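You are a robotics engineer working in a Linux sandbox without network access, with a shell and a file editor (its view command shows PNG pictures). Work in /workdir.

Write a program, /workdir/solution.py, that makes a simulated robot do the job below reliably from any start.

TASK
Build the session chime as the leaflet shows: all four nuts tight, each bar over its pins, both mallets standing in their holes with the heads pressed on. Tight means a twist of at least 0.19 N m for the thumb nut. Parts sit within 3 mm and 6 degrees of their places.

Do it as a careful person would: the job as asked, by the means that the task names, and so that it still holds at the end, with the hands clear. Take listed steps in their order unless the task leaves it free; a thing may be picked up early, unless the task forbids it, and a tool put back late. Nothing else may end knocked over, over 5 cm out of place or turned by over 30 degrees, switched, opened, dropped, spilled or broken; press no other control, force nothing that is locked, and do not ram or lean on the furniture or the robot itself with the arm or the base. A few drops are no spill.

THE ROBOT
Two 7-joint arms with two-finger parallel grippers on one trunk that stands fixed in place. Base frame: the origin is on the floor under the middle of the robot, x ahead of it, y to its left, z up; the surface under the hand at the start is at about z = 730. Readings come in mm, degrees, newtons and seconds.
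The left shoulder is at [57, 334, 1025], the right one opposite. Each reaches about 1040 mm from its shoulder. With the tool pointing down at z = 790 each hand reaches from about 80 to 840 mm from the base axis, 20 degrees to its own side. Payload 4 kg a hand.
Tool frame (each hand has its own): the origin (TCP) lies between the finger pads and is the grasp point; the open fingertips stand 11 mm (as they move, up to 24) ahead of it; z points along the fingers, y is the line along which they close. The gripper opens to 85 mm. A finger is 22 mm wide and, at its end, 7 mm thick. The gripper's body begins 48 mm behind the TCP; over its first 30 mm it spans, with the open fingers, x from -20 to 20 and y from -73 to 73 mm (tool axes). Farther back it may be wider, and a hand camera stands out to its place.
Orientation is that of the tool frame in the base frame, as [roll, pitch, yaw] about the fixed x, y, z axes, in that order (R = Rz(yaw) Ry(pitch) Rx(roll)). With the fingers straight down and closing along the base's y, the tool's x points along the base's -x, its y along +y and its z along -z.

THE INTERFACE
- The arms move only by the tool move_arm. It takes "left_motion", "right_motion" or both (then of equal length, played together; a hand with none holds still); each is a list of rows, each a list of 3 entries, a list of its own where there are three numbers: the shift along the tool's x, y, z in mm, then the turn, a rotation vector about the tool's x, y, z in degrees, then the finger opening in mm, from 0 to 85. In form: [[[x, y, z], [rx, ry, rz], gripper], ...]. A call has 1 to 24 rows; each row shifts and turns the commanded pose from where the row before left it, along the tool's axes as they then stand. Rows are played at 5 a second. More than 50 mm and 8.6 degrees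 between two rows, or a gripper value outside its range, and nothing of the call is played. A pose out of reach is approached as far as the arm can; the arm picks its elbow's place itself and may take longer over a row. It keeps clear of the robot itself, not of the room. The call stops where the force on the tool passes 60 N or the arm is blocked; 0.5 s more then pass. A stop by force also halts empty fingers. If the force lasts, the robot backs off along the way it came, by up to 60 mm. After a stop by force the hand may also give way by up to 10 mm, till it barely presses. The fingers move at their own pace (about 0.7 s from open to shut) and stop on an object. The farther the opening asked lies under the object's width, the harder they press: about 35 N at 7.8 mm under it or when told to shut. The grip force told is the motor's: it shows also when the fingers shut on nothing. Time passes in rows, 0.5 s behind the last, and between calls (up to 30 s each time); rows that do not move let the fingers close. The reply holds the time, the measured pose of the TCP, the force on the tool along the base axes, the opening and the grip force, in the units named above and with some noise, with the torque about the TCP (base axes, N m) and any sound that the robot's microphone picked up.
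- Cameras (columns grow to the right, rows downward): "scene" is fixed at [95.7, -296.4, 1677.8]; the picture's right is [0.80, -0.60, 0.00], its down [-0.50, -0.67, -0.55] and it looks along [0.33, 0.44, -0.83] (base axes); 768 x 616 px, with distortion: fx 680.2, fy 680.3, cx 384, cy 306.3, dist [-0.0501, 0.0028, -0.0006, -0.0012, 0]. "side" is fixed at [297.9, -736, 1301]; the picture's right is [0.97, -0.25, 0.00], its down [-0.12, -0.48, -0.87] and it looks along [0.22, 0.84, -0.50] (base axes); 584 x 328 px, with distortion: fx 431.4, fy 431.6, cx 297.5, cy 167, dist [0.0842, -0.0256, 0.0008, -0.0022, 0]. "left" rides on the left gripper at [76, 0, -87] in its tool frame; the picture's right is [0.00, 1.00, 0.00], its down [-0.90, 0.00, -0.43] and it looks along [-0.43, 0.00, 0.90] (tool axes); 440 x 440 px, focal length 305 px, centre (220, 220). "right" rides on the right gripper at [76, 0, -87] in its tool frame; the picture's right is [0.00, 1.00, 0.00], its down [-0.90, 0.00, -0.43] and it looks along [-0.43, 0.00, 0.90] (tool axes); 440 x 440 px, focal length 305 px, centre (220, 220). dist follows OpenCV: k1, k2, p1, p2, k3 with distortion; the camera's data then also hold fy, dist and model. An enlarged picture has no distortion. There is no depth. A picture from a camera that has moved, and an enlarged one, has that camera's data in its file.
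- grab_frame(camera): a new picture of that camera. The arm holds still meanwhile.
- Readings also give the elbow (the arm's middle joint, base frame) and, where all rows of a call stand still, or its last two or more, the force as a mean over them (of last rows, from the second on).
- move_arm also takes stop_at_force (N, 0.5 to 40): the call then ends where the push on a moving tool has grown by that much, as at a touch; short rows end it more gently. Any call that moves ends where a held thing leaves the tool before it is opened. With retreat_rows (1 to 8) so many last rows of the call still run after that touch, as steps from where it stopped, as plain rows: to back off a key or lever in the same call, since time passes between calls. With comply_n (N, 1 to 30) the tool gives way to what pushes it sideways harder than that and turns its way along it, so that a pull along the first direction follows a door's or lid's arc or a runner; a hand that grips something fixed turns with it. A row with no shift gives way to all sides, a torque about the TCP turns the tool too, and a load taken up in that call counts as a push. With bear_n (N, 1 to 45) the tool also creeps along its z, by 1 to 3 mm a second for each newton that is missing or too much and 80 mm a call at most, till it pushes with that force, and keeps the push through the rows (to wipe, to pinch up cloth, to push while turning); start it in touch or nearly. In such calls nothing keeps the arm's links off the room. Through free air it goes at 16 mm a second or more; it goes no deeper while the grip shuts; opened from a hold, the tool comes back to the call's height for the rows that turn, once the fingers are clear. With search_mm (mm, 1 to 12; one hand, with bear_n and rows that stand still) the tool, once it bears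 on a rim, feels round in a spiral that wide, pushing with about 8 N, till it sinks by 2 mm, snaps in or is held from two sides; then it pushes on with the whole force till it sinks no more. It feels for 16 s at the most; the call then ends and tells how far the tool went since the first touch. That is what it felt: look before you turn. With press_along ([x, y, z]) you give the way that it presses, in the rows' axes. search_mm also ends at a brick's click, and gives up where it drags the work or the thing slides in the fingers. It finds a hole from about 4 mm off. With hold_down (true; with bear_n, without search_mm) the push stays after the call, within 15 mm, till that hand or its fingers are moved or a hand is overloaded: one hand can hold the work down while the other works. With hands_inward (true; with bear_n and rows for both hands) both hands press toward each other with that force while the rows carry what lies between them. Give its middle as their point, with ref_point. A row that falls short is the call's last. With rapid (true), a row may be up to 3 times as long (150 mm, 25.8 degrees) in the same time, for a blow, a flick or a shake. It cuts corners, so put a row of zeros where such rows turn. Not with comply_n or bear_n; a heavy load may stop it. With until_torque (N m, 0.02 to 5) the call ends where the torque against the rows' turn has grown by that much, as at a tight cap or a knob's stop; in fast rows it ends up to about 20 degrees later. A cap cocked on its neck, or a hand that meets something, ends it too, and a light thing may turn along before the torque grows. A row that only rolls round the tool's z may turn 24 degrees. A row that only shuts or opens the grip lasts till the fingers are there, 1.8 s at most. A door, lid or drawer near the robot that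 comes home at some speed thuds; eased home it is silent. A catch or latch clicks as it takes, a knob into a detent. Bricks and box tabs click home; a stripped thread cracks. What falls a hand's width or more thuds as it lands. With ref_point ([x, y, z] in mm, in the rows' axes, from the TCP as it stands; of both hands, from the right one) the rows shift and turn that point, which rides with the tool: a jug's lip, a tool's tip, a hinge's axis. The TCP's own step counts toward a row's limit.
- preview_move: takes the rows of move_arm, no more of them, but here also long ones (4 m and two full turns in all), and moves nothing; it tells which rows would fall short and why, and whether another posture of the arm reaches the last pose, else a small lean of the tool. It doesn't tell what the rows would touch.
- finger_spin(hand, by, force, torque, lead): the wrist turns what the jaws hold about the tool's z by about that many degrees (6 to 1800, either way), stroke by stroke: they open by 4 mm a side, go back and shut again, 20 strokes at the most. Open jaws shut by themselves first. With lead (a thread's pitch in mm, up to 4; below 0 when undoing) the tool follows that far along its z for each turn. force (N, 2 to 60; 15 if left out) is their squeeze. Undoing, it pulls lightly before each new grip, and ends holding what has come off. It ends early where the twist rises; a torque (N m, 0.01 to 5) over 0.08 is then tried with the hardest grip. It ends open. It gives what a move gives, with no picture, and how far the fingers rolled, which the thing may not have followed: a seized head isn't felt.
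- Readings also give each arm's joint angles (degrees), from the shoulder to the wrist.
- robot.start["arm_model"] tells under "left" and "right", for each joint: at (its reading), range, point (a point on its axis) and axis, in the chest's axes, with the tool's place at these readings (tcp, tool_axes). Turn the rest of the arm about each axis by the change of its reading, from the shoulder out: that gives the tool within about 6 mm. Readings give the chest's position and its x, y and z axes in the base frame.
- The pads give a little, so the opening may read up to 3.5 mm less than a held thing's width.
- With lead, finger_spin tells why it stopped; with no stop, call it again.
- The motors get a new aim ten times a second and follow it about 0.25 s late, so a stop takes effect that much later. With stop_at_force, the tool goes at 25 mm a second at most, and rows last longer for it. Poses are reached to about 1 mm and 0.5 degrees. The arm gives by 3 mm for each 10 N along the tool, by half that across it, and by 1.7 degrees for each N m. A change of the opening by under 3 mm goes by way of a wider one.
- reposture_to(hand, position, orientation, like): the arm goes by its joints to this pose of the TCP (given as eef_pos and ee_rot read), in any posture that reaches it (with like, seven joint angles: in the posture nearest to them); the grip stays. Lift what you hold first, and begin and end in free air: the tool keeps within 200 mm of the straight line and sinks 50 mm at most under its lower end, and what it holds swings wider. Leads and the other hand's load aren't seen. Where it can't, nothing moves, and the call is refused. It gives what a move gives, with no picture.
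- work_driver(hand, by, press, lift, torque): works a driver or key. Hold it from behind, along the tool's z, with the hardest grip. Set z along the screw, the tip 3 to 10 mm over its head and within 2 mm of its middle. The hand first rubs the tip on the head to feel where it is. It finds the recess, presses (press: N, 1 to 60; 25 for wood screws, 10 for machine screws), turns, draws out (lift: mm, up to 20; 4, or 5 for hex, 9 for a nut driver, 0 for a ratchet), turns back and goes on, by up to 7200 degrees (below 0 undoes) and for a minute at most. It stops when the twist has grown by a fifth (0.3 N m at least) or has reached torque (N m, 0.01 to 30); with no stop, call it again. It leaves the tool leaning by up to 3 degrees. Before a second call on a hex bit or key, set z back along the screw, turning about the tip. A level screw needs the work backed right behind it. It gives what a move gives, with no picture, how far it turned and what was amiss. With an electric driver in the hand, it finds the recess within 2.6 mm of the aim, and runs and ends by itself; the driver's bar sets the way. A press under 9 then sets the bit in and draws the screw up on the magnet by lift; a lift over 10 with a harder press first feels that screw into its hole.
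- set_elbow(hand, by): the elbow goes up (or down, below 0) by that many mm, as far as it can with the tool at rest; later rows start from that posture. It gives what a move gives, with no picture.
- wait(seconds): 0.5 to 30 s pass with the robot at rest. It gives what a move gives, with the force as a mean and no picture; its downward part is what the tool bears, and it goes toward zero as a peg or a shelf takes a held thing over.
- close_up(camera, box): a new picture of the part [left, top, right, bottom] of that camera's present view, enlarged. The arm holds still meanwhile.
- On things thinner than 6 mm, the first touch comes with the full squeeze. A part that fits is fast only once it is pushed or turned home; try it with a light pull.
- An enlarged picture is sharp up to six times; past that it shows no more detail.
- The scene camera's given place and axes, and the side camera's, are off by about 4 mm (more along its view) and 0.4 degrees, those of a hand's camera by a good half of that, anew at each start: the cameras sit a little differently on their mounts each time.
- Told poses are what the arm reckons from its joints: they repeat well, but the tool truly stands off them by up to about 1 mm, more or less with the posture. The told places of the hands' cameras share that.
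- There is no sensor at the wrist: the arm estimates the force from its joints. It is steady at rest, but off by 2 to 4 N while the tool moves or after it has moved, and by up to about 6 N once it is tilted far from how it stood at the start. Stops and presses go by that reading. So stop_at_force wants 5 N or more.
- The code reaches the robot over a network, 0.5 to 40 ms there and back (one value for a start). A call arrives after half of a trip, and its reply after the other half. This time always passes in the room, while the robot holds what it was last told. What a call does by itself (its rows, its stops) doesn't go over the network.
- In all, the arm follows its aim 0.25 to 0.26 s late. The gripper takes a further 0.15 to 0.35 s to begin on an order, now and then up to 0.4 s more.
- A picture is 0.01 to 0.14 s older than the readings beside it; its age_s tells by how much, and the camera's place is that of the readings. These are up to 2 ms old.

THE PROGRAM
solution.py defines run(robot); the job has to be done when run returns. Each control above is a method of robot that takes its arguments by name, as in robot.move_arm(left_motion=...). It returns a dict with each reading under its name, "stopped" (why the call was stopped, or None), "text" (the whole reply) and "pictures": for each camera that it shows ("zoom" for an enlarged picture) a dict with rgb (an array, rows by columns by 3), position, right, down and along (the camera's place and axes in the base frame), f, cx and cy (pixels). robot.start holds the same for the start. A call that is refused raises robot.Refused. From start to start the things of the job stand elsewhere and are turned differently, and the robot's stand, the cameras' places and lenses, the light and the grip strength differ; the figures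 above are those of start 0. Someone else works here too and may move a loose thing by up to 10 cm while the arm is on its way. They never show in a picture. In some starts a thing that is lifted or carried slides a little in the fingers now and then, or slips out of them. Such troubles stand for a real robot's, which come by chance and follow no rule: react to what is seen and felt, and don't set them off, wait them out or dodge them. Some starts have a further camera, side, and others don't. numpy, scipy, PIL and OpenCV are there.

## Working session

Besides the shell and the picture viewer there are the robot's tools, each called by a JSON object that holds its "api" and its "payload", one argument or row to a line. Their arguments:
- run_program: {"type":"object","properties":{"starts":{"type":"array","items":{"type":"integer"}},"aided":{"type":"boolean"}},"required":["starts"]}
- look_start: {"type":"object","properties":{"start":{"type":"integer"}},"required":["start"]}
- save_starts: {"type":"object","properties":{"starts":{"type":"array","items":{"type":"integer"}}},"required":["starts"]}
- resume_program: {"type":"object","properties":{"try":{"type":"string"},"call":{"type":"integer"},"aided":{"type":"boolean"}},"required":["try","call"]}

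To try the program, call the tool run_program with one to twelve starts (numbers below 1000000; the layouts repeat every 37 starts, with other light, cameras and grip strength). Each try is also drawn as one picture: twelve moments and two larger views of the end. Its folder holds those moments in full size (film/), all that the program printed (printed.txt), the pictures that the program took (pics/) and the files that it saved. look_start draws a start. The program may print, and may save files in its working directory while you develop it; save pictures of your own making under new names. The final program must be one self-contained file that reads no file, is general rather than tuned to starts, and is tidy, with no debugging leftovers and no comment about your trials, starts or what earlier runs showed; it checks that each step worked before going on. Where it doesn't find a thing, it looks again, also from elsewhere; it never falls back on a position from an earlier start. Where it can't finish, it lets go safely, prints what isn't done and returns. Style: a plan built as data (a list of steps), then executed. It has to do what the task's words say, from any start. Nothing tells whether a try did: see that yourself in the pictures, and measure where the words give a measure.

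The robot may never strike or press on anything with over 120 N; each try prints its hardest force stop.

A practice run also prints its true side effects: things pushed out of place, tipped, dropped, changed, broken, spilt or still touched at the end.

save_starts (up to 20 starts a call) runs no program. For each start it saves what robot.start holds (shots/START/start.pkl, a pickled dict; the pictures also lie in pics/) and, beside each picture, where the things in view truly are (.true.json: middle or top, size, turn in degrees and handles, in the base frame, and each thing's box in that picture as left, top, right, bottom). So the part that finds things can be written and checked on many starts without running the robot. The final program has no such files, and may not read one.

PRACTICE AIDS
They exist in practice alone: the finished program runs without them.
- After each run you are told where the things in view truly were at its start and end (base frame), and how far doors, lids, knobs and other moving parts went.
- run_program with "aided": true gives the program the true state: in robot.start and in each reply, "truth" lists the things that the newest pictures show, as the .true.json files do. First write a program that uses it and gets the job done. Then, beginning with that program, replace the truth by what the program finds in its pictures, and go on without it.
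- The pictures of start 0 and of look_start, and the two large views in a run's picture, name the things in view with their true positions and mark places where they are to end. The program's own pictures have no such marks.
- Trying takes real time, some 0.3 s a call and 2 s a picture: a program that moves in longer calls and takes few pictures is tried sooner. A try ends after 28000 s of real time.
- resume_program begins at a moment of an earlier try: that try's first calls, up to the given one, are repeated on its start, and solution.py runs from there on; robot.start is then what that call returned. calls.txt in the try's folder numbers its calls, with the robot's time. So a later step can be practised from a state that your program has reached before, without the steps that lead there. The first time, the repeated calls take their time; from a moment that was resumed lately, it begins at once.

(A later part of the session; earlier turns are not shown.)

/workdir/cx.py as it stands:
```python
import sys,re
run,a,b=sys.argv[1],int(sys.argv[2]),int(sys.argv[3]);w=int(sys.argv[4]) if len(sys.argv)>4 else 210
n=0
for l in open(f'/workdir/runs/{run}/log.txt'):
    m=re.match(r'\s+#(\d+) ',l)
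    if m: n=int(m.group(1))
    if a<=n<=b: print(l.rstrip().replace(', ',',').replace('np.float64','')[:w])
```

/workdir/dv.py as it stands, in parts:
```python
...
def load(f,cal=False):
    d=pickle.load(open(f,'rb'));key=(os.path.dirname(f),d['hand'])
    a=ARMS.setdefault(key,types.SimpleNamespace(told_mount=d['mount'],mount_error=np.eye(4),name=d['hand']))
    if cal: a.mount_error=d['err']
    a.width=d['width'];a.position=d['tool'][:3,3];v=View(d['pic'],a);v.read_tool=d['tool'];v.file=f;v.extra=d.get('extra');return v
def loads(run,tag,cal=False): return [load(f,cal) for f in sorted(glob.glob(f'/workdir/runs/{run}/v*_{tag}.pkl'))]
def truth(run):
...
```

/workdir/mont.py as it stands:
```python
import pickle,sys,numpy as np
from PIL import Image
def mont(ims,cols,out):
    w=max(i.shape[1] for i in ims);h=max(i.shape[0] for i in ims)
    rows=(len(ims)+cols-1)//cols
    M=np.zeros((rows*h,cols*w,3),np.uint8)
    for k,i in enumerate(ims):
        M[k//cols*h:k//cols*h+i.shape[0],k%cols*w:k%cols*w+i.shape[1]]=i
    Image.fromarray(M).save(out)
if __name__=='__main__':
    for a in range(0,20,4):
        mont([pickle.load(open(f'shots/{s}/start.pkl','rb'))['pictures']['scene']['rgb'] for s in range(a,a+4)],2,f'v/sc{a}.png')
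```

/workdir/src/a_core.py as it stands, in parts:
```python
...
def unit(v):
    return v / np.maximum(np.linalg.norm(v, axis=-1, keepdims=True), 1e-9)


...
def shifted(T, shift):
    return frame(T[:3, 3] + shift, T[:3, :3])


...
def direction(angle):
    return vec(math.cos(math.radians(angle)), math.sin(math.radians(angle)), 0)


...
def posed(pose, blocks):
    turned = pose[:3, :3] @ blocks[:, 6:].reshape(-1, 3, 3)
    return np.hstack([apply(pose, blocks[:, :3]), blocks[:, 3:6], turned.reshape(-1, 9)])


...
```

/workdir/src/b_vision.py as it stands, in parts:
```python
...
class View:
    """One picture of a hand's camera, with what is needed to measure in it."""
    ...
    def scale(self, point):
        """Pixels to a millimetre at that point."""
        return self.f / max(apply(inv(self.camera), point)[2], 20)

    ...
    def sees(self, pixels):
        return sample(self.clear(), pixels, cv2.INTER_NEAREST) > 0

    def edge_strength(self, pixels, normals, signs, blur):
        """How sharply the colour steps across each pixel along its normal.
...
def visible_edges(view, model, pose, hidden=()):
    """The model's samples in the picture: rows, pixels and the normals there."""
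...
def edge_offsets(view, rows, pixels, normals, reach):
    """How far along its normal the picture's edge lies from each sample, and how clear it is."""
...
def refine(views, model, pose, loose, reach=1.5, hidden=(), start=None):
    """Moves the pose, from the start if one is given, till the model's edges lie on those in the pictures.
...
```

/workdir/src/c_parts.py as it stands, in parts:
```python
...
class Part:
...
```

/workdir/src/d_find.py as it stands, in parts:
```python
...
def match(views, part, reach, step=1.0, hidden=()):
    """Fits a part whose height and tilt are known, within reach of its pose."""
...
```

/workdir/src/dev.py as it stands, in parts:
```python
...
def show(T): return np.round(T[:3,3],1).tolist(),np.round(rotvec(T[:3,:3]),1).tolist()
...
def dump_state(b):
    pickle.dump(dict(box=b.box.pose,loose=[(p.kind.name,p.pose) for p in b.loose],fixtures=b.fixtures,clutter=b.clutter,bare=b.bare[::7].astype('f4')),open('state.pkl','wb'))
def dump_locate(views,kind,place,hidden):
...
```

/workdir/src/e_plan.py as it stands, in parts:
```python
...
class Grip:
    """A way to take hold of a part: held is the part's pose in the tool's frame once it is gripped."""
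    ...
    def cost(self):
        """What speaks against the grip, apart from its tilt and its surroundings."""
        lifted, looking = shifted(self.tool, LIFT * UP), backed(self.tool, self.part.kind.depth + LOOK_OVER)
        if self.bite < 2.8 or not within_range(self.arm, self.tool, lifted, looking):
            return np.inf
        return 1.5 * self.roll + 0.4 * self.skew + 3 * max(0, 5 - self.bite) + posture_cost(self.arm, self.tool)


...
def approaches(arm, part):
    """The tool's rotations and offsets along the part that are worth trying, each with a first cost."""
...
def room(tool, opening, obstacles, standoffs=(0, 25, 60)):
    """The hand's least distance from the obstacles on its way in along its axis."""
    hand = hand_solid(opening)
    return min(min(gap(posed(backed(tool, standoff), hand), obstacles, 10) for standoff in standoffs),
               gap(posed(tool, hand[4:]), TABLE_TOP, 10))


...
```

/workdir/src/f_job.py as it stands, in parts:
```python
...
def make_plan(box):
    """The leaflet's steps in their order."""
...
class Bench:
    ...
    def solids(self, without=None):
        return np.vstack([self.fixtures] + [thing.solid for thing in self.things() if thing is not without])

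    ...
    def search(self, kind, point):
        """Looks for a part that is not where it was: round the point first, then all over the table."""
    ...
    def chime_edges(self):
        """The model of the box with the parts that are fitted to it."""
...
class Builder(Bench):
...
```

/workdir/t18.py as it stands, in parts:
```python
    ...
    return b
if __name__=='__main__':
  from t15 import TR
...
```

```bash
cd /workdir; cat > t19.py <<'E'
from t18 import *
from dv import over as _o
def view(b,f):
    d=pickle.load(open(f,'rb'));a=[a for a in b.arms if a.name==d['hand']][0]
    a.mount_error=d['err'];a.pose=d['tool'];a.width=d['width'];v=View(d['pic'],a);v.extra=d['extra'];return v
def state(run):
    s=int(run.split('start')[1])
    b=Builder(types.SimpleNamespace(start=pickle.load(open(f'/workdir/shots/{s%37}/start.pkl','rb'))))
    st=pickle.load(open(f'/workdir/runs/{run}/state.pkl','rb'));K={k.name:k for k in KIT}
    b.box=Part(BOX,st['box']);b.loose=[Part(K[n],p) for n,p in st['loose']];b.fixtures,b.clutter,b.bare=st['fixtures'],st['clutter'],st['bare']
    for a in b.arms: a.pose=a.aim=a.ready
    return b
def over(v,items,hidden=(),gain=1.3,k=1):
    im=cv2.resize(np.clip(v.rgb*float(gain),0,255).astype('u1'),None,fx=k,fy=k,interpolation=cv2.INTER_CUBIC)
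    for model,pose in items:
        r,p,n=visible_edges(v,model,pose,hidden)
        if len(r)<2: continue
        span=max(1.6,0.45*v.scale(pose[:3,3]));o,c=edge_offsets(v,r,p,n,span);ok=c*(abs(o)<.7*span)
        for q,g in zip((p+.5)*k-.5,ok):
            x,y=np.round(q).astype(int);im[y:y+2,x:x+2]=(0,255,0) if g>.5 else (255,0,0)
    return im
K={k.name:k for k in KIT}
if __name__=='__main__':
  ims=[]
  for run,n in (('014_start1',133),('014_start4',162),('014_start17',115),('014_start17',129)):
    b=state(run)
    for st in make_plan(b.box.pose)[:2]: b.fitted[st.title]=st.kind,st.seat
    f=sorted(glob.glob(f'/workdir/runs/{run}/v*_held.pkl'),key=lambda f:abs(int(f[-13:-9])-n))[0]
    v=view(b,f);ims.append(over(v,[(b.chime_edges(),b.box.pose)],posed(v.tool@v.extra[1],NUT.solid)))
  mont(ims,4,'/workdir/v/a.png')
E
python3 t19.py
```

```text
(no output)
```

View /workdir/v/a.png

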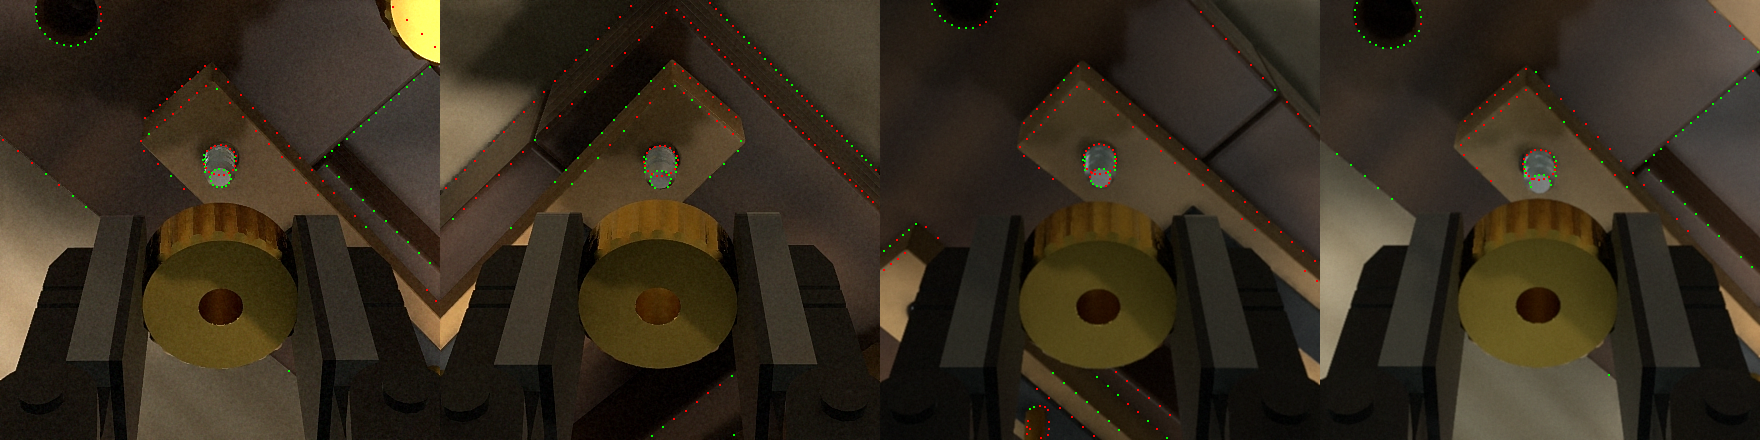

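```bash
cd /workdir; python3 cx.py 014_start7 376 443 150 | grep -v -E "^  (#|way)|^(left|right|chest|SHORT)"; echo;  python3 cx.py 014_start17 380 430 150 | grep -v -E "^  (way)|^(left|right|chest|SHORT)" | grep -v -E "^  #(39[0-9]|40[4-9]|41[0-4]|42)"; python3 cx.py 014_start4 100 125 150 | grep -v -E "^  (#|way)"
```

```text
sight 0.05 ([3.1,-0.5,0.0],[0.0,0.0,-0.0])
NOTE mallet head 1: the head is not where it was
glimpse 0.40 ([492.6,-329.2,738.0],[0.0,0.0,0.0])
glimpse 0.39 ([770.6,-141.2,754.0],[0.0,0.0,0.0])
glimpse 0.30 ([770.6,-295.2,754.0],[0.0,0.0,0.0])
glimpse 0.25 ([654.6,-625.2,788.0],[0.0,0.0,0.0])
glimpse 0.22 ([746.6,-163.2,788.0],[0.0,0.0,0.0])
glimpse 0.20 ([756.6,-313.2,788.0],[0.0,0.0,0.0])
glimpse 0.16 ([448.6,-221.2,788.0],[0.0,0.0,0.0])
glimpse 0.11 ([546.6,-615.2,772.0],[0.0,0.0,0.0])
glimpse 0.09 ([566.6,-621.2,772.0],[0.0,0.0,0.0])
glimpse 0.08 ([584.6,-539.2,788.0],[0.0,0.0,0.0])
glimpse 0.07 ([602.6,-565.2,738.0],[0.0,0.0,0.0])
glimpse 0.05 ([530.6,-625.2,738.0],[0.0,0.0,0.0])
glimpse 0.05 ([416.6,-133.2,754.0],[0.0,0.0,0.0])
glimpse 0.05 ([572.6,-157.2,738.0],[0.0,0.0,0.0])
LOCATE head 0.63 ([495.7,-329.3,751.2],[1.1,4.4,-1.4]) middle [ 494.9 -329.1  740.2] tilt 5
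GRIP mallet head 1 right ([495.7,-329.3,751.2],[1.1,4.4,-1.4]) cost 4 tilt 0 roll 0 skew 0 bite 18.0 off 0 of 1110
sight 0.68 ([0.1,-0.0,-0.0],[-0.0,-0.0,0.0])
sight 0.42 ([0.8,-0.2,0.3],[-0.0,-0.0,-0.0])
NOTE mallet head 1: the head is not where it was
glimpse 0.43 ([495.0,-329.1,754.0],[0.0,0.0,0.0])
glimpse 0.26 ([555.0,-577.1,772.0],[0.0,0.0,0.0])
glimpse 0.26 ([583.0,-527.1,788.0],[0.0,0.0,0.0])
glimpse 0.25 ([247.0,-449.1,788.0],[0.0,0.0,0.0])
glimpse 0.18 ([507.0,-577.1,772.0],[0.0,0.0,0.0])
glimpse 0.16 ([447.0,-215.1,788.0],[0.0,0.0,0.0])
glimpse 0.11 ([735.0,-265.1,788.0],[0.0,0.0,0.0])
glimpse 0.10 ([245.0,-571.1,788.0],[0.0,0.0,0.0])
glimpse 0.10 ([631.0,-559.1,738.0],[0.0,0.0,0.0])
glimpse 0.09 ([503.0,-183.1,754.0],[0.0,0.0,0.0])
glimpse 0.08 ([593.0,-565.1,754.0],[0.0,0.0,0.0])
glimpse 0.07 ([591.0,-89.1,788.0],[0.0,0.0,0.0])
glimpse 0.05 ([703.0,-581.1,738.0],[0.0,0.0,0.0])
glimpse 0.05 ([559.0,-307.1,738.0],[0.0,0.0,0.0])
glimpse 0.05 ([495.0,-235.1,738.0],[0.0,0.0,0.0])
glimpse 0.04 ([365.0,-93.1,754.0],[0.0,0.0,0.0])
LOCATE head 0.61 ([495.8,-329.4,751.3],[2.1,3.5,-1.3]) middle [ 495.1 -329.   740.3] tilt 4
GRIP mallet head 1 right ([495.8,-329.4,751.3],[2.1,3.5,-1.3]) cost 4 tilt 0 roll 0 skew 0 bite 18.0 off 0 of 1127
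sight 0.77 ([0.1,0.0,-0.0],[-0.0,-0.0,-0.0])
sight 0.61 ([0.0,-0.0,-0.4],[-0.0,-0.0,0.0])
sight 0.54 ([0.3,-0.0,-0.2],[-0.0,-0.0,0.0])
held 0.52 ([0.1,-0.0,0.0],[0.3,2.7,0.0]) H [0.8,-0.0,5.9]
held 0.29 ([10.6,-0.3,-20.0],[1.1,-5.9,0.0]) H [12.5,-0.2,-13.9]
NOTE mallet head 1: cannot tell how the part lies in the hand
NOTE not done: mallet head 1
held 0.71 ([1.0,0.0,-0.8],[-0.1,3.7,0.0]) H [1.5,-0.0,5.1]
stick 0.83 ([0.3,0.1,-0.0],[0.9,0.3,0.0]) top [0.8,-1.9,-0.0]
INSERT left 5.1 [1.21 0.  ]
held 0.74 ([0.4,0.0,-0.3],[-0.0,1.3,0.0]) H [1.6,0.0,4.8]
stick 0.80 ([0.5,-0.9,-0.0],[-0.1,-0.1,0.0]) top [0.4,-0.6,-0.0]
INSERT left -1.4 [0.41 1.01]
PRESS left -0.6 n force: [-4.31,-0.04,13.47]
heard: snap
NOTE mallet head 2: the right arm did not get there (out of reach)
GRIP mallet head 2 right ([429.8,-201.4,751.7],[0.0,-0.0,-0.0]) cost 12 tilt 5 roll 0 skew 0 bite 18.0 off 0 of 656

  #380 r [520.7,199.4,919.9] yaw 49.7 tilt 4.8 F [2.0,1.8,1.3] w 26.8 el [305,-64,1240] j [48,59,-3,33,2,83,0] tw 0
  #381 r [521.2,198.2,921.0] yaw 49.7 tilt 4.8 F [2.1,1.4,1.8] w 26.8 el [305,-65,1241] j [48,59,-3,33,2,83,0] tw 1
  #382 r [520.3,198.5,920.5] yaw 49.7 tilt 4.8 F [2.2,2.2,1.4] w 26.8 el [305,-65,1241] j [48,59,-3,33,2,83,0] tw 0
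  #383 r [521.3,198.0,920.5] yaw 49.7 tilt 4.8 F [1.5,2.8,1.5] w 26.8 el [305,-65,1241] j [48,59,-3,33,2,83,0] tw 1
  #384 r [520.3,198.8,920.4] yaw 49.7 tilt 4.8 F [1.5,2.2,0.7] w 26.8 el [305,-65,1241] j [48,59,-3,33,2,83,0] tw 0
  #385 r [520.3,198.6,920.5] yaw 49.7 tilt 4.8 F [1.4,2.5,0.2] w 26.8 el [305,-65,1241] j [48,59,-3,33,2,83,0] tw 0
  #386 r [521.0,199.5,910.9] yaw 49.7 tilt 5.1 F [0.3,0.1,2.0] w 26.8 el [305,-65,1241] j [48,59,-3,35,2,81,0] tw 0 {'stop_at_force': 7.0} stopped in 
INSERT left -0.6 [0.1  0.96]
  #387 r [522.8,201.4,904.0] yaw 49.7 tilt 6.0 F [1.3,0.4,14.9] w 26.5 el [305,-66,1243] j [48,59,-3,37,3,78,0] tw 0 {'bear_n': 16,'press_along': [-0.
PRESS left -1.5 an force: [1.33,0.11,11.92]
heard: snap
  #388 r [522.7,201.2,904.1] yaw 49.7 tilt 5.9 F [1.6,0.8,-0.1] w 38.5 el [305,-66,1243] j [48,59,-3,37,3,78,0] tw 0
  #389 r [519.8,197.7,916.7] yaw 49.7 tilt 5.2 F [1.7,0.5,-1.7] w 38.5 el [303,-66,1245] j [48,58,-3,35,3,81,0] tw 0
NOTE mallet head 1: the right arm did not get there (out of reach)
GRIP mallet head 1 right ([506.8,-366.1,751.6],[-0.0,0.0,-0.0]) cost 21 tilt 5 roll 0 skew 0 bite 18.0 off 0 of 447
sight 0.79 ([0.8,-0.9,0.7],[-0.0,-0.0,-0.0])
sight 0.74 ([0.0,0.5,0.3],[0.0,0.0,-0.0])
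sight 0.85 ([0.4,-0.3,-0.2],[0.0,-0.0,0.0])
held 0.75 ([-0.3,-0.1,0.6],[0.0,0.1,0.0]) H [1.6,-0.0,6.3]
  #401 r [517.3,139.1,946.1] yaw 46.3 tilt 4.7 F [1.2,1.7,0.0] w 26.0 el [293,-112,1299] j [44,49,-4,49,3,77,-1] tw 0
  #402 r [519.2,198.7,946.7] yaw 49.7 tilt 4.7 F [3.0,0.6,0.8] w 26.0 el [305,-65,1241] j [48,59,-4,29,4,88,0] tw 0
held 0.69 ([-0.2,0.0,0.2],[-0.0,-0.1,-0.0]) H [1.4,-0.0,6.4]
stick 0.44 ([-0.2,-0.8,-0.1],[2.4,-0.0,0.0]) top [-0.2,-5.9,-0.2]
NOTE mallet head 1: the stick is not where it was
BOX AGAIN 0.72 ([-1.0,0.0,0.2],[0.0,-0.0,-0.1])
held 0.69 ([-0.0,0.0,0.0],[-0.1,-0.1,-0.0]) H [1.4,0.0,6.4]
stick 0.50 ([-0.7,0.8,0.0],[1.6,-1.7,-0.0]) top [-4.4,-2.7,-0.1]
INSERT left 8.2 [0.75 0.36]
  #415 r [524.0,194.3,946.8] yaw 49.7 tilt 6.4 F [0.6,1.9,1.0] w 25.5 el [307,-79,1255] j [46,57,-8,34,7,83,-1] tw 1
held 0.56 ([-3.9,0.1,-0.4],[0.4,2.3,0.0]) H [-2.8,0.2,6.0]
held 0.77 ([1.2,-0.0,-8.7],[1.2,0.0,0.0]) H [2.6,0.1,-2.3]
stick 0.50 ([0.2,0.6,0.0],[2.2,-1.2,-0.0]) top [-2.4,-4.2,-0.1]
NOTE mallet head 1: the stick is not where it was
NOTE not done: mallet head 1
  #417 r [462.0,192.0,938.3] yaw 94.1 tilt 4.9 F [1.7,0.7,-0.1] w 25.5 el [297,-101,1287] j [45,52,-17,48,12,78,37] tw 43
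held 0.69 ([-0.0,0.0,0.0],[0.1,0.1,0.0]) H [2.6,0.2,-2.3]
stick 0.77 ([0.1,0.5,0.0],[-0.1,-0.0,-0.0]) top [0.0,0.7,0.0]
  #419 r [461.6,191.6,911.1] yaw 94.4 tilt 4.7 F [1.0,0.7,1.3] w 25.5 el [300,-98,1282] j [45,53,-17,51,12,74,37] tw 43
INSERT left -0.6 [0.45 0.43]
PRESS left -0.3 force: [1.17,0.41,13.13]
heard: snap
NOTE mallet head 2: the right arm did not get there (out of reach)
NOTE mallet head 2: the left arm did not get there (out of reach)
  #430 l [488.9,163.9,1078.1] yaw -68.4 tilt 0.1 F [0.4,0.1,1.7] w 84.8 el [410,429,1237] j [-14,60,-113,74,-115,-117,176] tw -48
NOTE mallet head 2: the left arm did not get there (out of reach)
NOTE not done: mallet head 2
sight 0.09 ([-3.2,1.0,-0.0],[0.0,-0.0,0.0])
NOTE thumb nut 1: the nut is not where it was
glimpse 0.65 ([635.7,-243.9,754.0],[0.0,0.0,0.0])
glimpse 0.62 ([453.7,-109.9,738.0],[0.0,0.0,0.0])
glimpse 0.21 ([679.7,-337.9,772.0],[0.0,0.0,0.0])
glimpse 0.19 ([223.7,-1.9,738.0],[0.0,0.0,0.0])
glimpse 0.19 ([617.7,-57.9,772.0],[0.0,0.0,0.0])
glimpse 0.19 ([347.7,-3.9,772.0],[0.0,0.0,0.0])
glimpse 0.19 ([337.7,12.1,754.0],[0.0,0.0,0.0])
glimpse 0.18 ([665.7,-433.9,772.0],[0.0,0.0,0.0])
glimpse 0.17 ([653.7,-417.9,788.0],[0.0,0.0,0.0])
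glimpse 0.16 ([359.7,38.1,788.0],[0.0,0.0,0.0])
glimpse 0.16 ([677.7,-451.9,754.0],[0.0,0.0,0.0])
glimpse 0.15 ([637.7,-29.9,738.0],[0.0,0.0,0.0])
glimpse 0.15 ([535.7,14.1,788.0],[0.0,0.0,0.0])
glimpse 0.12 ([577.7,-415.9,788.0],[0.0,0.0,0.0])
LOCATE nut 0.43 ([637.9,-243.4,750.4],[-0.6,1.1,-1.8]) middle [ 637.7 -243.5  742.9] tilt 1
```

```bash
cd /workdir; python3 cx.py 014_start17 422 431 190 | grep -v -E "^(left|right|chest)"; cat > t20.py <<'E'
from t19 import *
ims=[]
for run in ('014_start7','014_start5','014_start1'):
    b=state(run)
    fs=[f for f in sorted(glob.glob(f'/workdir/runs/{run}/v*.pkl')) if 'sight' in f or 'held' in f]
    V=[view(b,f) for f in fs[-12:]];V=[v for v in V if v.extra[0]=='head']
    for v in V[-5:][:4]:
        P=v.extra[1] if len(v.extra[1]) and v.extra[1][2,3]>300 else v.tool@v.extra[1]
        P,sh=refine([v],head_edges,P,(1,1,1,1,1,0),1.5);print(round(sh,2),end=' ')
        ims.append(over(v,[(head_edges,P)]))
mont(ims,4,'/workdir/v/a.png')
E
python3 t20.py
```

```text
  #422 r [463.4,193.6,896.3] yaw 94.4 tilt 5.4 F [1.3,0.9,2.0] w 38.8 el [302,-98,1279] j [45,53,-17,53,12,71,36] tw 43
  #423 r [461.2,189.5,910.1] yaw 94.4 tilt 4.9 F [2.1,1.5,0.6] w 38.8 el [299,-101,1284] j [45,52,-17,52,12,73,37] tw 43
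SHORT time_s: 780.9
NOTE mallet head 2: the right arm did not get there (out of reach)
  way 3 z 1080 margin 16
  #424 r [500.8,-334.1,1073.3] yaw 0.4 tilt 0.7 F [1.5,0.3,0.3] w 38.8 el [192,-327,1424] j [4,18,6,80,-1,83,2] tw -0
  #425 r [716.4,-418.6,1284.0] yaw 0.0 tilt 59.7 F [1.0,0.4,-0.5] w 38.8 el [142,-350,1437] j [-10,11,4,78,-22,33,25] tw 22
  #426 l [499.3,333.8,1080.6] yaw -0.0 tilt 0.1 F [0.1,-1.1,1.5] w 44.8 el [225,486,1379] j [-41,33,-73,78,-148,-91,152] tw -1
  way 3 z 1080 margin 16
  #427 l [499.3,333.8,1080.8] yaw -0.0 tilt 0.1 F [1.2,-1.5,1.0] w 44.8 el [196,411,1415] j [-28,23,-42,78,-165,-85,167] tw -1 set_elbow
  #428 l [490.8,166.6,1079.1] yaw -67.6 tilt 0.1 F [1.5,1.7,0.8] w 84.8 el [409,430,1238] j [-14,60,-113,74,-115,-118,175] tw -47
SHORT time_s: 795.4
NOTE mallet head 2: the left arm did not get there (out of reach)
  way 3 z 1028 margin 16
  #429 l [490.6,166.6,1079.6] yaw -67.6 tilt 0.1 F [0.3,1.2,1.3] w 84.8 el [409,431,1238] j [-14,60,-113,74,-115,-118,175] tw -47 set_elbow
  #430 l [488.9,163.9,1078.1] yaw -68.4 tilt 0.1 F [0.4,0.1,1.7] w 84.8 el [410,429,1237] j [-14,60,-113,74,-115,-117,176] tw -48
SHORT time_s: 797.0
NOTE mallet head 2: the left arm did not get there (out of reach)
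NOTE not done: mallet head 2
  way 3 z 1080 margin 16
  #431 l [488.9,163.9,1078.2] yaw -68.4 tilt 0.1 F [0.2,0.4,1.4] w 84.8 el [410,429,1237] j [-14,60,-113,74,-115,-117,176] tw -48 set_elbow
0.79 0.79 0.52 0.74 0.78 0.78 0.72 0.73 0.82 0.84 0.8 0.72 
```

View /workdir/v/a.png

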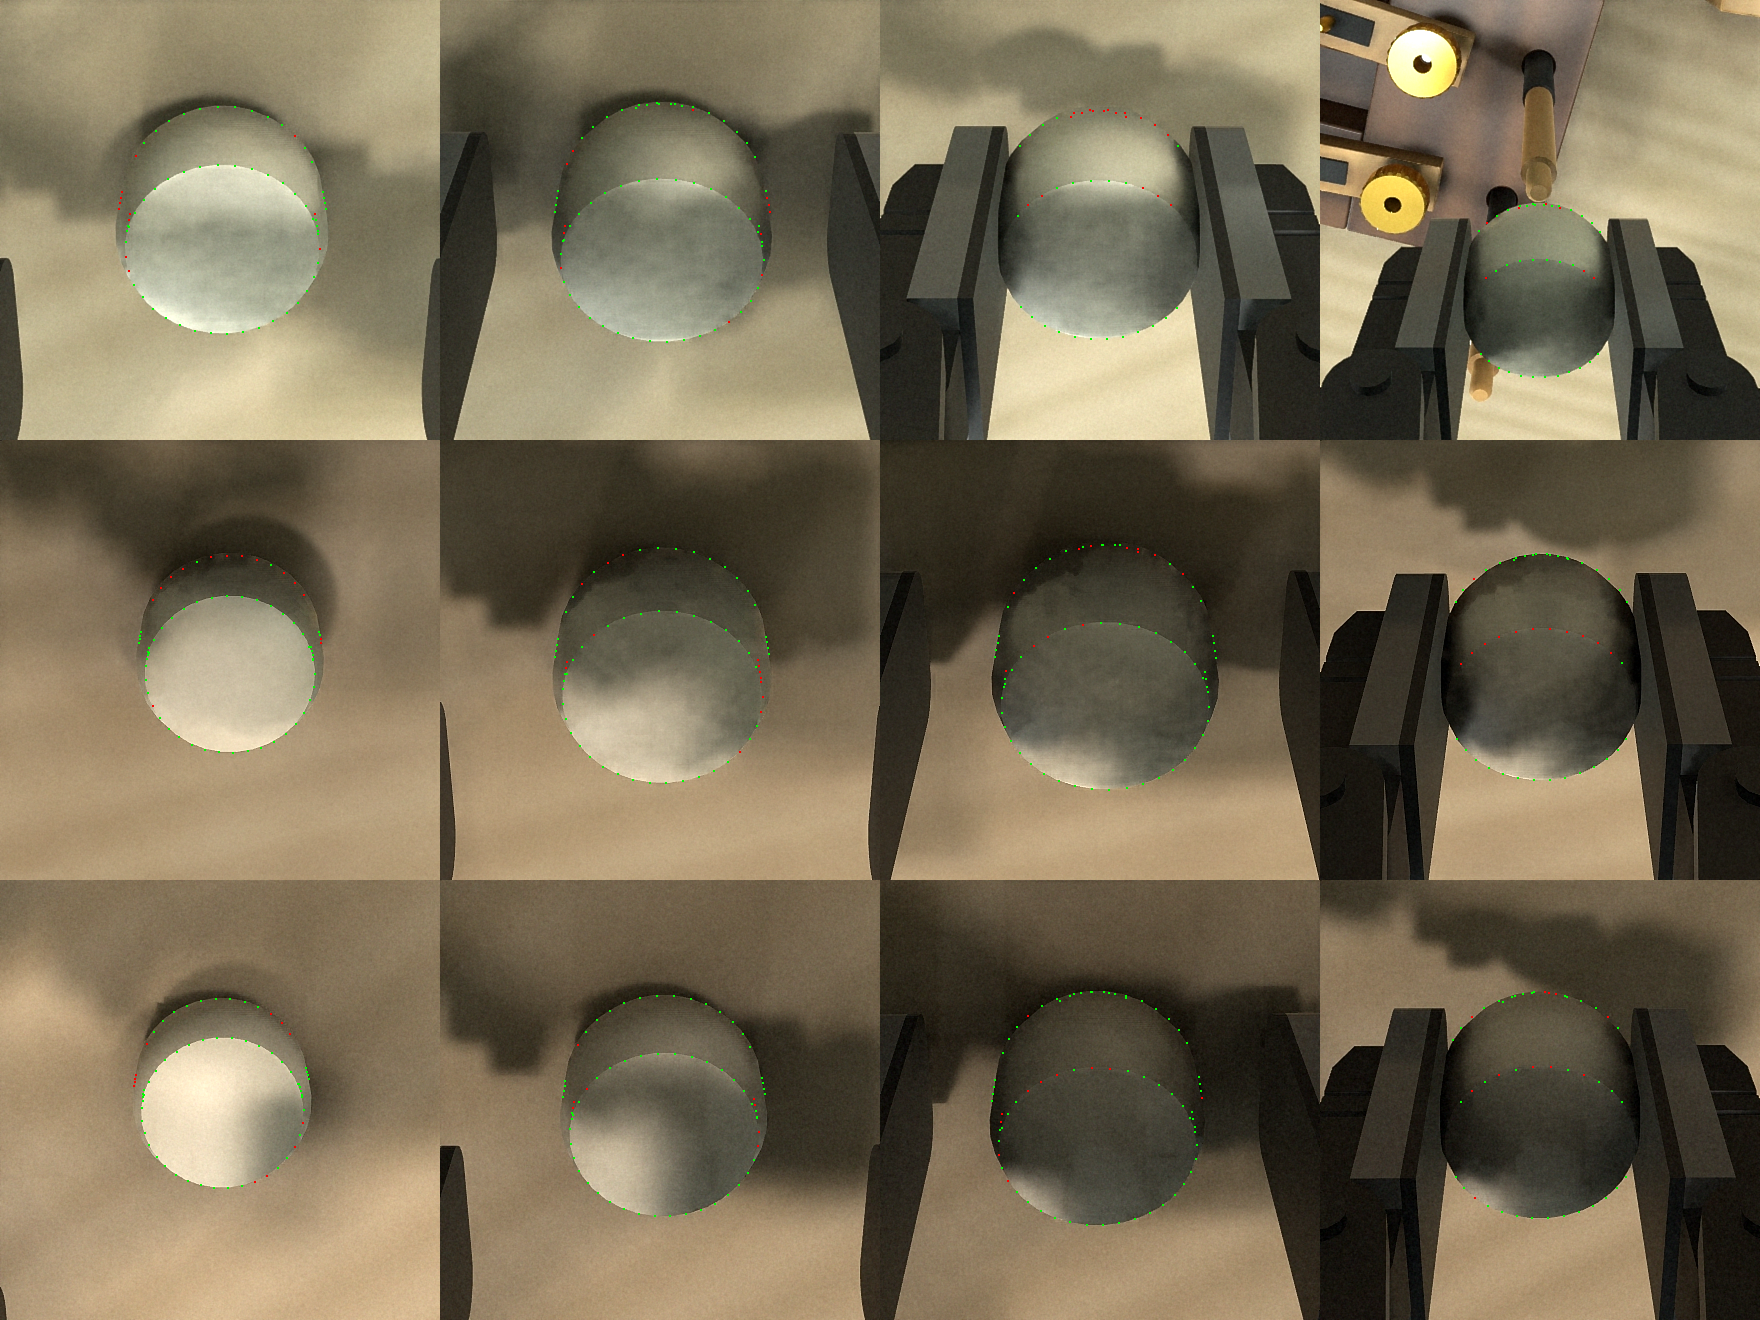

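```bash
cd /workdir; grep -E "^  #[0-9]+ l" runs/014_start17/log.txt | awk '{ $1=$1 } 1' | sed -E 's/ F \[[^]]*\]//; s/, /,/g' | awk 'NR>1' | python3 -c "
import sys,re
L=[l.strip()[:120] for l in sys.stdin]
for i,l in enumerate(L):
    j=eval(re.search(r' j (\[[^]]*\])',l+']').group(1)) if ' j [' in l else None
    if j and j[5]<5: print('\n'.join(L[max(0,i-5):i+2])); break
"; for s in 1 3 4 5 7 17; do grep -E "^  #" runs/014_start$s/log.txt | python3 -c "
import sys,re,numpy as np
J=np.array([eval(re.search(r' j (\[[^]]*\])',l).group(1)) for l in sys.stdin]);print(J.min(0),J.max(0))"; done
```

```text
#303 l [939.7,244.5,756.5] yaw 14.9 tilt 34.0 w 52.8 el [469,249,1079] j [12,82,12,20,6,48,-31] tw 35 {'stop_at_force': 
#305 l [940.0,244.5,758.9] yaw 15.0 tilt 34.1 w 22.0 el [469,249,1080] j [12,82,12,20,6,48,-31] tw 35
#306 l [939.6,244.3,769.2] yaw 14.9 tilt 34.0 w 22.0 el [468,249,1087] j [12,81,11,20,6,48,-31] tw 34
#307 l [939.8,244.0,787.4] yaw 14.9 tilt 34.0 w 22.0 el [467,250,1096] j [12,80,11,20,6,50,-30] tw 34
#309 l [468.9,183.3,908.8] yaw 9.9 tilt 34.2 w 22.0 el [103,169,1411] j [78,23,53,131,23,9,-63] tw 112
#310 l [494.5,119.7,834.9] yaw 4.7 tilt 34.6 w 22.0 el [152,85,1354] j [71,38,42,127,18,-3,-63] tw -39
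#311 l [495.0,119.4,834.7] yaw 4.7 tilt 34.6 w 22.0 el [208,156,1378] j [51,33,14,126,-78,-17,36] tw -39 set_elbow
[ -13    9  -40   34  -32   11 -113] [ 57  70  31 137  31  91 103]
[-15   9 -23  18 -26  32 -98] [ 46  79  26  91  19  90 100]
[ -15    9  -35   21  -31   19 -111] [ 73  77  36 117  26  90 103]
[ -15    9  -36   23  -35   11 -112] [ 63  76  38 136  29  94 116]
[ -27    9  -46   22  -34    8 -155] [ 51  75  34 134  37  90 116]
[ -60    9 -113   15 -172 -118 -112] [ 78  82  53 131  23  94 176]
```

```bash
cd /workdir; cat > t21.py <<'E'
from t19 import *
import collections
b=state('014_start7');part=[p for p in b.loose if p.kind is BARS[-1]][0];print(show(part.pose))
C=collections.Counter();best=[]
for arm in b.arms:
  for c,R,o in approaches(arm,part):
    g=Grip(arm,part,R,o)
    if g.cost()==np.inf: C['cost']+=1;continue
    r=[room(g.tool,g.opening,x) for x in (b.solids(part),b.clutter,b.fixtures[:2])]
    best.append((min(r),np.round(r,1).tolist(),round(c),round(g.cost())))
print(C,sorted(best)[-3:]);print(b.fixtures[:2,:6].round());print([c[:6].round().tolist() for c in b.clutter if np.hypot(*(c[:2]-part.pose[:2,3]))<150])
# noise levels
for run in ('014_start1','014_start4','014_start5','014_start7','014_start17'):
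  b=state(run);out=[]
  for tag in ('survey','round','sight','held'):
    m=[]
    for f in sorted(glob.glob(f'/workdir/runs/{run}/v*_{tag}.pkl'))[::3][:6]:
        v=view(b,f);p=np.random.rand(3000,2)*400+20;n=unit(np.random.randn(3000,2));s=v.edge_strength(p,n,np.zeros(3000),0.9)[v.sees(p)]
        m.append(np.percentile(s,[70,90]))
    out.append((tag,np.min(m,0).round(3).tolist(),np.max(m,0).round(3).tolist()))
  print(out)
E
python3 t21.py
```

```text
([867.9, 178.8, 736.0], [0.0, -0.0, 173.9])
Counter({'cost': 459}) [(np.float64(-4.784917486563955), [-4.8, 10.0, -4.8], 17, 26), (np.float64(-3.6274982902404815), [-3.6, 10.0, -3.6], 21, 27), (np.float64(-2.08427269514263), [-2.1, 10.0, -2.1], 25, 27)]
[[848. -82. 863.   2. 210. 150.]
 [871. -82. 736. 100. 210.   5.]]
[]
[('survey', [0.023, 0.064], [0.03, 0.121]), ('round', [0.013, 0.033], [0.034, 0.131]), ('sight', [0.015, 0.034], [0.022, 0.085]), ('held', [0.015, 0.047], [0.033, 0.085])]
[('survey', [0.019, 0.052], [0.029, 0.133]), ('round', [0.012, 0.026], [0.024, 0.065]), ('sight', [0.015, 0.032], [0.028, 0.093]), ('held', [0.02, 0.057], [0.037, 0.133])]
[('survey', [0.018, 0.05], [0.031, 0.138]), ('round', [0.015, 0.038], [0.021, 0.059]), ('sight', [0.007, 0.018], [0.028, 0.125]), ('held', [0.008, 0.021], [0.028, 0.164])]
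[('survey', [0.017, 0.051], [0.029, 0.144]), ('round', [0.009, 0.02], [0.023, 0.068]), ('sight', [0.005, 0.015], [0.023, 0.089]), ('held', [0.013, 0.037], [0.027, 0.095])]
[('survey', [0.023, 0.062], [0.025, 0.103]), ('round', [0.013, 0.032], [0.024, 0.105]), ('sight', [0.009, 0.021], [0.03, 0.116]), ('held', [0.011, 0.032], [0.03, 0.127])]
```

```bash
cd /workdir; cat > t22.py <<'E'
from t19 import *
import collections
rng=np.random.default_rng(0)
KK=[0.09]
def saturate(s): return s**2/(s**2+KK[0]**2)
R=collections.defaultdict(list)
for run in ('014_start1','014_start4','014_start5','014_start7','014_start17'):
  b=state(run)
  for f in sorted(glob.glob(f'/workdir/runs/{run}/v*_sight.pkl'))[1:]:
    v=view(b,f);kind=K[v.extra[0]]
    if kind in BARS and rng.random()<.6: continue
    p=rng.random((3000,2))*400+20;n=unit(rng.normal(size=(3000,2)));noise=np.percentile(v.edge_strength(p,n,np.zeros(3000),0.9)[v.sees(p)],60)
    P=v.extra[1];Q=shifted(P,rng.uniform(12,25)*direction(rng.uniform(0,360)))
    for name,k in(('fix',.09),('f05',.05),('ad',np.clip(4*noise,.03,.09))):
        KK[0]=k;hid=b.fixtures
        R['bar' if kind in BARS else kind.name,name].append((match([v],Part(kind,P),3,1.0,hid)[1],match([v],Part(kind,Q),3,1.0,hid)[1]))
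for k,r in R.items():
    r=np.array(r);print(k,len(r),'true',np.sort(r[:,0])[:4].round(2),'null',np.sort(r[:,1])[-4:].round(2),np.median(r[:,1]).round(2))
E
python3 t22.py
```

```text
('rail', 'fix') 25 true [0.77 0.78 0.79 0.83] null [0.63 0.66 0.66 0.68] 0.36
('rail', 'f05') 25 true [0.77 0.78 0.79 0.83] null [0.63 0.66 0.66 0.68] 0.36
('rail', 'ad') 25 true [0.77 0.78 0.79 0.83] null [0.63 0.66 0.66 0.68] 0.36
('nut', 'fix') 53 true [0.09 0.9  0.9  0.9 ] null [0.27 0.29 0.29 0.3 ] 0.14
('nut', 'f05') 53 true [0.09 0.9  0.9  0.9 ] null [0.27 0.29 0.29 0.3 ] 0.14
('nut', 'ad') 53 true [0.09 0.9  0.9  0.9 ] null [0.27 0.29 0.29 0.3 ] 0.14
('bar', 'fix') 48 true [0.83 0.83 0.84 0.86] null [0.58 0.58 0.6  0.62] 0.24
('bar', 'f05') 48 true [0.83 0.83 0.84 0.86] null [0.58 0.58 0.6  0.62] 0.24
('bar', 'ad') 48 true [0.83 0.83 0.84 0.86] null [0.58 0.58 0.6  0.62] 0.24
('stick', 'fix') 30 true [0.8  0.81 0.82 0.84] null [0.28 0.28 0.37 0.44] 0.15
('stick', 'f05') 30 true [0.8  0.81 0.82 0.84] null [0.28 0.28 0.37 0.44] 0.15
('stick', 'ad') 30 true [0.8  0.81 0.82 0.84] null [0.28 0.28 0.37 0.44] 0.15
('head', 'fix') 25 true [0.05 0.42 0.54 0.61] null [0.16 0.19 0.24 0.24] 0.08
('head', 'f05') 25 true [0.05 0.42 0.54 0.61] null [0.16 0.19 0.24 0.24] 0.08
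('head', 'ad') 25 true [0.05 0.42 0.54 0.61] null [0.16 0.19 0.24 0.24] 0.08
```

```bash
cd /workdir; sed -i 's/^R=collections.defaultdict(list)/import t18;t18.saturate=saturate\nR=collections.defaultdict(list)/' t22.py; python3 t22.py | grep -v fix
```

```text
('rail', 'f05') 25 true [0.81 0.82 0.83 0.87] null [0.69 0.69 0.71 0.73] 0.42
('rail', 'ad') 25 true [0.82 0.83 0.84 0.88] null [0.68 0.7  0.71 0.71] 0.43
('nut', 'f05') 53 true [0.19 0.93 0.94 0.94] null [0.41 0.43 0.43 0.45] 0.22
('nut', 'ad') 53 true [0.23 0.94 0.94 0.95] null [0.38 0.43 0.43 0.5 ] 0.26
('bar', 'f05') 48 true [0.85 0.85 0.86 0.88] null [0.57 0.58 0.61 0.64] 0.28
('bar', 'ad') 48 true [0.84 0.84 0.86 0.89] null [0.57 0.59 0.59 0.64] 0.25
('stick', 'f05') 30 true [0.84 0.87 0.87 0.87] null [0.32 0.34 0.38 0.5 ] 0.19
('stick', 'ad') 30 true [0.87 0.88 0.88 0.88] null [0.32 0.35 0.44 0.55] 0.23
('head', 'f05') 25 true [0.12 0.62 0.67 0.74] null [0.28 0.32 0.35 0.41] 0.14
('head', 'ad') 25 true [0.23 0.69 0.72 0.8 ] null [0.3  0.33 0.35 0.36] 0.22
```

```bash
cd /workdir; grep -h "^PLACED" runs/014_start{1,4,5,7,17}/log.txt | sed 's/, /,/g' | awk '{k=$2 $3; if ($3=="bar") k="bar"; if ($2=="rail") k="rail"; a[k]=a[k] " " $(NF)} END {for (k in a) print k, a[k]}' | cut -c1-700; grep -h -B1 -A3 "finger_spin" runs/012_start0/log.txt | cut -c1-250 | head -24; grep -n -i -E "spin|rolled" runs/010_start0/{printed,log}.txt 2>/dev/null | head -8 | cut -c1-400
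```

```text
malletstick  ([1.1,-0.0,4.2],[-0.0,0.8,-0.0]) ([1.2,-0.4,1.7],[0.0,0.5,-0.0]) ([0.3,0.3,1.6],[0.0,0.3,-0.0]) ([0.1,0.1,1.1],[0.0,0.3,-0.0]) ([0.3,-0.1,1.1],[0.0,0.3,-0.0]) ([0.1,-0.0,0.4],[-0.0,0.3,-0.0]) ([0.1,-0.1,0.6],[-0.0,0.2,-0.0]) ([0.6,-0.0,2.1],[-0.1,0.3,-0.0]) ([0.8,-0.2,4.5],[0.0,0.5,-0.0]) ([1.1,0.3,4.7],[0.0,0.4,-0.0])
rail  ([0.0,-0.1,0.7],[-0.6,0.1,-0.1]) ([0.8,0.2,1.6],[0.8,0.3,0.1]) ([0.1,0.2,-0.1],[0.3,0.3,-0.0]) ([0.1,-0.1,0.5],[0.3,-0.0,-0.0]) ([0.2,-0.2,0.1],[0.1,0.0,-0.1]) ([0.2,-0.4,0.9],[-0.3,0.1,0.1]) ([0.2,-0.0,1.4],[-0.0,0.1,-0.2]) ([-0.2,-0.0,0.0],[-0.1,0.3,-0.0]) ([-0.1,0.2,-0.2],[0.0,0.0,-0.1]) ([-0.3,-0.3,1.1],[0.5,0.0,0.0])
thumbnut  ([-0.3,-0.5,6.3],[0.2,-0.9,-0.0]) ([-0.6,-0.7,5.5],[-0.4,0.2,-0.0]) ([-0.7,-0.3,7.1],[-0.1,0.1,-0.0]) ([0.6,-0.1,5.0],[0.0,0.0,-0.0]) ([-1.0,-0.3,5.9],[0.2,0.2,-0.0]) ([-0.6,-0.5,6.4],[0.3,0.1,-0.0]) ([-0.1,0.2,5.6],[-0.2,-0.4,-0.0]) ([-0.2,-0.0,6.3],[-0.0,0.3,-0.0]) ([-0.6,-0.4,6.0],[-0.2,0.1,-0.0]) ([-0.5,-0.3,6.0],[0.0,0.2,-0.0]) ([-0.0,-0.5,6.4],[0.0,-0.1,-0.0]) ([-0.1,-0.3,6.3],[-0.6,-0.5,-0.0]) ([-0.8,-0.8,5.9],[0.2,0.0,-0.0]) ([-0.2,-0.5,5.9],[-0.1,0.1,-0.0]) ([-1.0,-0.2,6.7],[-0.6,-0.3,-0.0]) ([-0.8,-0.5,5.7],[-0.2,0.5,-0.0])
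bar  ([-0.1,0.1,0.3],[-0.1,-0.2,-0.0]) ([0.3,0.1,0.3],[0.3,-0.4,0.1]) ([0.8,-0.6,1.3],[-0.3,-0.8,-0.0]) ([0.1,-0.3,0.7],[0.1,-0.4,-0.3]) ([1.5,-0.4,2.4],[0.1,-1.3,-0.2]) ([0.8,-0.4,2.2],[-0.1,-1.0,-0.2]) ([1.2,-0.1,2.1],[-0.0,-0.7,0.0]) ([0.0,-0.2,1.0],[0.0,0.1,0.1]) ([-0.7,-0.3,0.8],[-0.5,0.2,0.3]) ([0.0,-0.8,1.1],[-0.2,0.4,0.0]) ([0.2,-0.8,-0.4],[0.1,-0.4,0.1]) ([0.8,0.2,0.9],[-0.3,0.4,-0.2]) ([-0.6,-0.1,1.6],[-0.0,0.5,0.1]) ([-0.8,0.4,1.1],[-0.1,0.0,-0.1]) ([-0.2,-0.2,1.1],[-0.1,0.7,0.1]) ([-1.1,0.4,1.3],[0.0,0.8,0.0]) ([0.5,-0.0,1.8],[-0.0,1.0,-0.2]) ([-0.1,-0.7,0.7],[-0.1,0.4,0.1]) ([-0.6,-0.3,1.1],[0.1,0.8,-0.2]) ([-1.3,0.5,2.0],[-0.1,0.7,-0.2]) ([-0.2,0.4,-0.7],[0.3,-0.2,-0.5]) ([0.2,
INSERT left -0.3 [0.17 0.05]
  #101 l [376.3, 209.4, 810.3] yaw 137.3 tilt 0.6 F [2.1, -1.2, -0.7] w 37.4 el [329, 439, 1330] j7 144 finger_spin 
  #102 l [376.2, 209.3, 809.8] yaw 117.0 tilt 0.6 F [1.7, -1.6, 1.0] w 37.4 el [339, 456, 1314] j7 162 finger_spin 
  #103 l [375.9, 210.3, 808.4] yaw -177.7 tilt 0.7 F [1.3, -1.9, 0.9] w 37.4 el [308, 407, 1356] j7 108 finger_spin the twist at the wrist rose to the torque asked for
SPIN 2142.0 the twist at the wrist rose to the torque asked for
  #104 l [375.9, 210.3, 808.4] yaw -177.7 tilt 0.7 F [1.5, -2.1, 1.1] w 37.4 el [308, 407, 1356] j7 108  
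  #105 l [375.4, 210.2, 827.1] yaw -177.7 tilt 0.7 F [1.7, -1.6, -0.8] w 37.4 el [294, 414, 1365] j7 111  
--
INSERT left -0.7 [-0.19 -0.27]
  #126 r [461.3, 190.6, 809.2] yaw -101.9 tilt 0.6 F [0.6, 1.0, -0.3] w 37.1 el [252, -15, 1227] j7 -144 finger_spin 
  #127 r [461.0, 191.1, 808.1] yaw -122.1 tilt 0.9 F [1.3, 0.7, -0.1] w 37.1 el [242, -7, 1225] j7 -162 finger_spin 
  #128 r [461.9, 190.4, 807.6] yaw -65.7 tilt 0.5 F [0.0, 0.6, 0.6] w 37.1 el [260, -23, 1233] j7 -110 finger_spin the twist at the wrist rose to the torque asked for
SPIN 2142.0 the twist at the wrist rose to the torque asked for
  #129 r [461.9, 190.4, 807.5] yaw -65.7 tilt 0.5 F [0.0, 0.7, 0.7] w 37.1 el [260, -23, 1233] j7 -110  
  #130 r [461.6, 190.3, 826.5] yaw -65.7 tilt 0.5 F [0.7, 0.3, -0.7] w 37.1 el [257, -27, 1240] j7 -111  
runs/010_start0/log.txt:93:  #84 r [382.9, -90.0, 811.9] yaw -143.1 tilt 0.7 F [-1.1, 0.2, 1.1] w 37.4 el [176, -102, 1359] j7 -143 finger_spin 
runs/010_start0/log.txt:115:fingers rolled: 720.0
runs/010_start0/log.txt:117:  #86 r [383.5, -89.8, 810.5] yaw -143.4 tilt 0.7 F [0.2, -0.4, -2.0] w 37.1 el [172, -96, 1356] j7 -143 finger_spin 
runs/010_start0/log.txt:139:fingers rolled: 720.0
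runs/010_start0/log.txt:141:  #88 r [382.5, -89.7, 810.0] yaw -143.4 tilt 1.2 F [0.1, -0.2, 0.2] w 37.1 el [167, -91, 1354] j7 -143 finger_spin 
runs/010_start0/log.txt:163:fingers rolled: 720.0
runs/010_start0/log.txt:165:  #90 r [382.9, -89.5, 810.0] yaw -168.9 tilt 1.0 F [-0.5, 0.4, -0.7] w 37.1 el [156, -71, 1343] j7 -163 finger_spin the twist at the wrist rose to the torque asked for
runs/010_start0/log.txt:187:fingers rolled: 11.0
```

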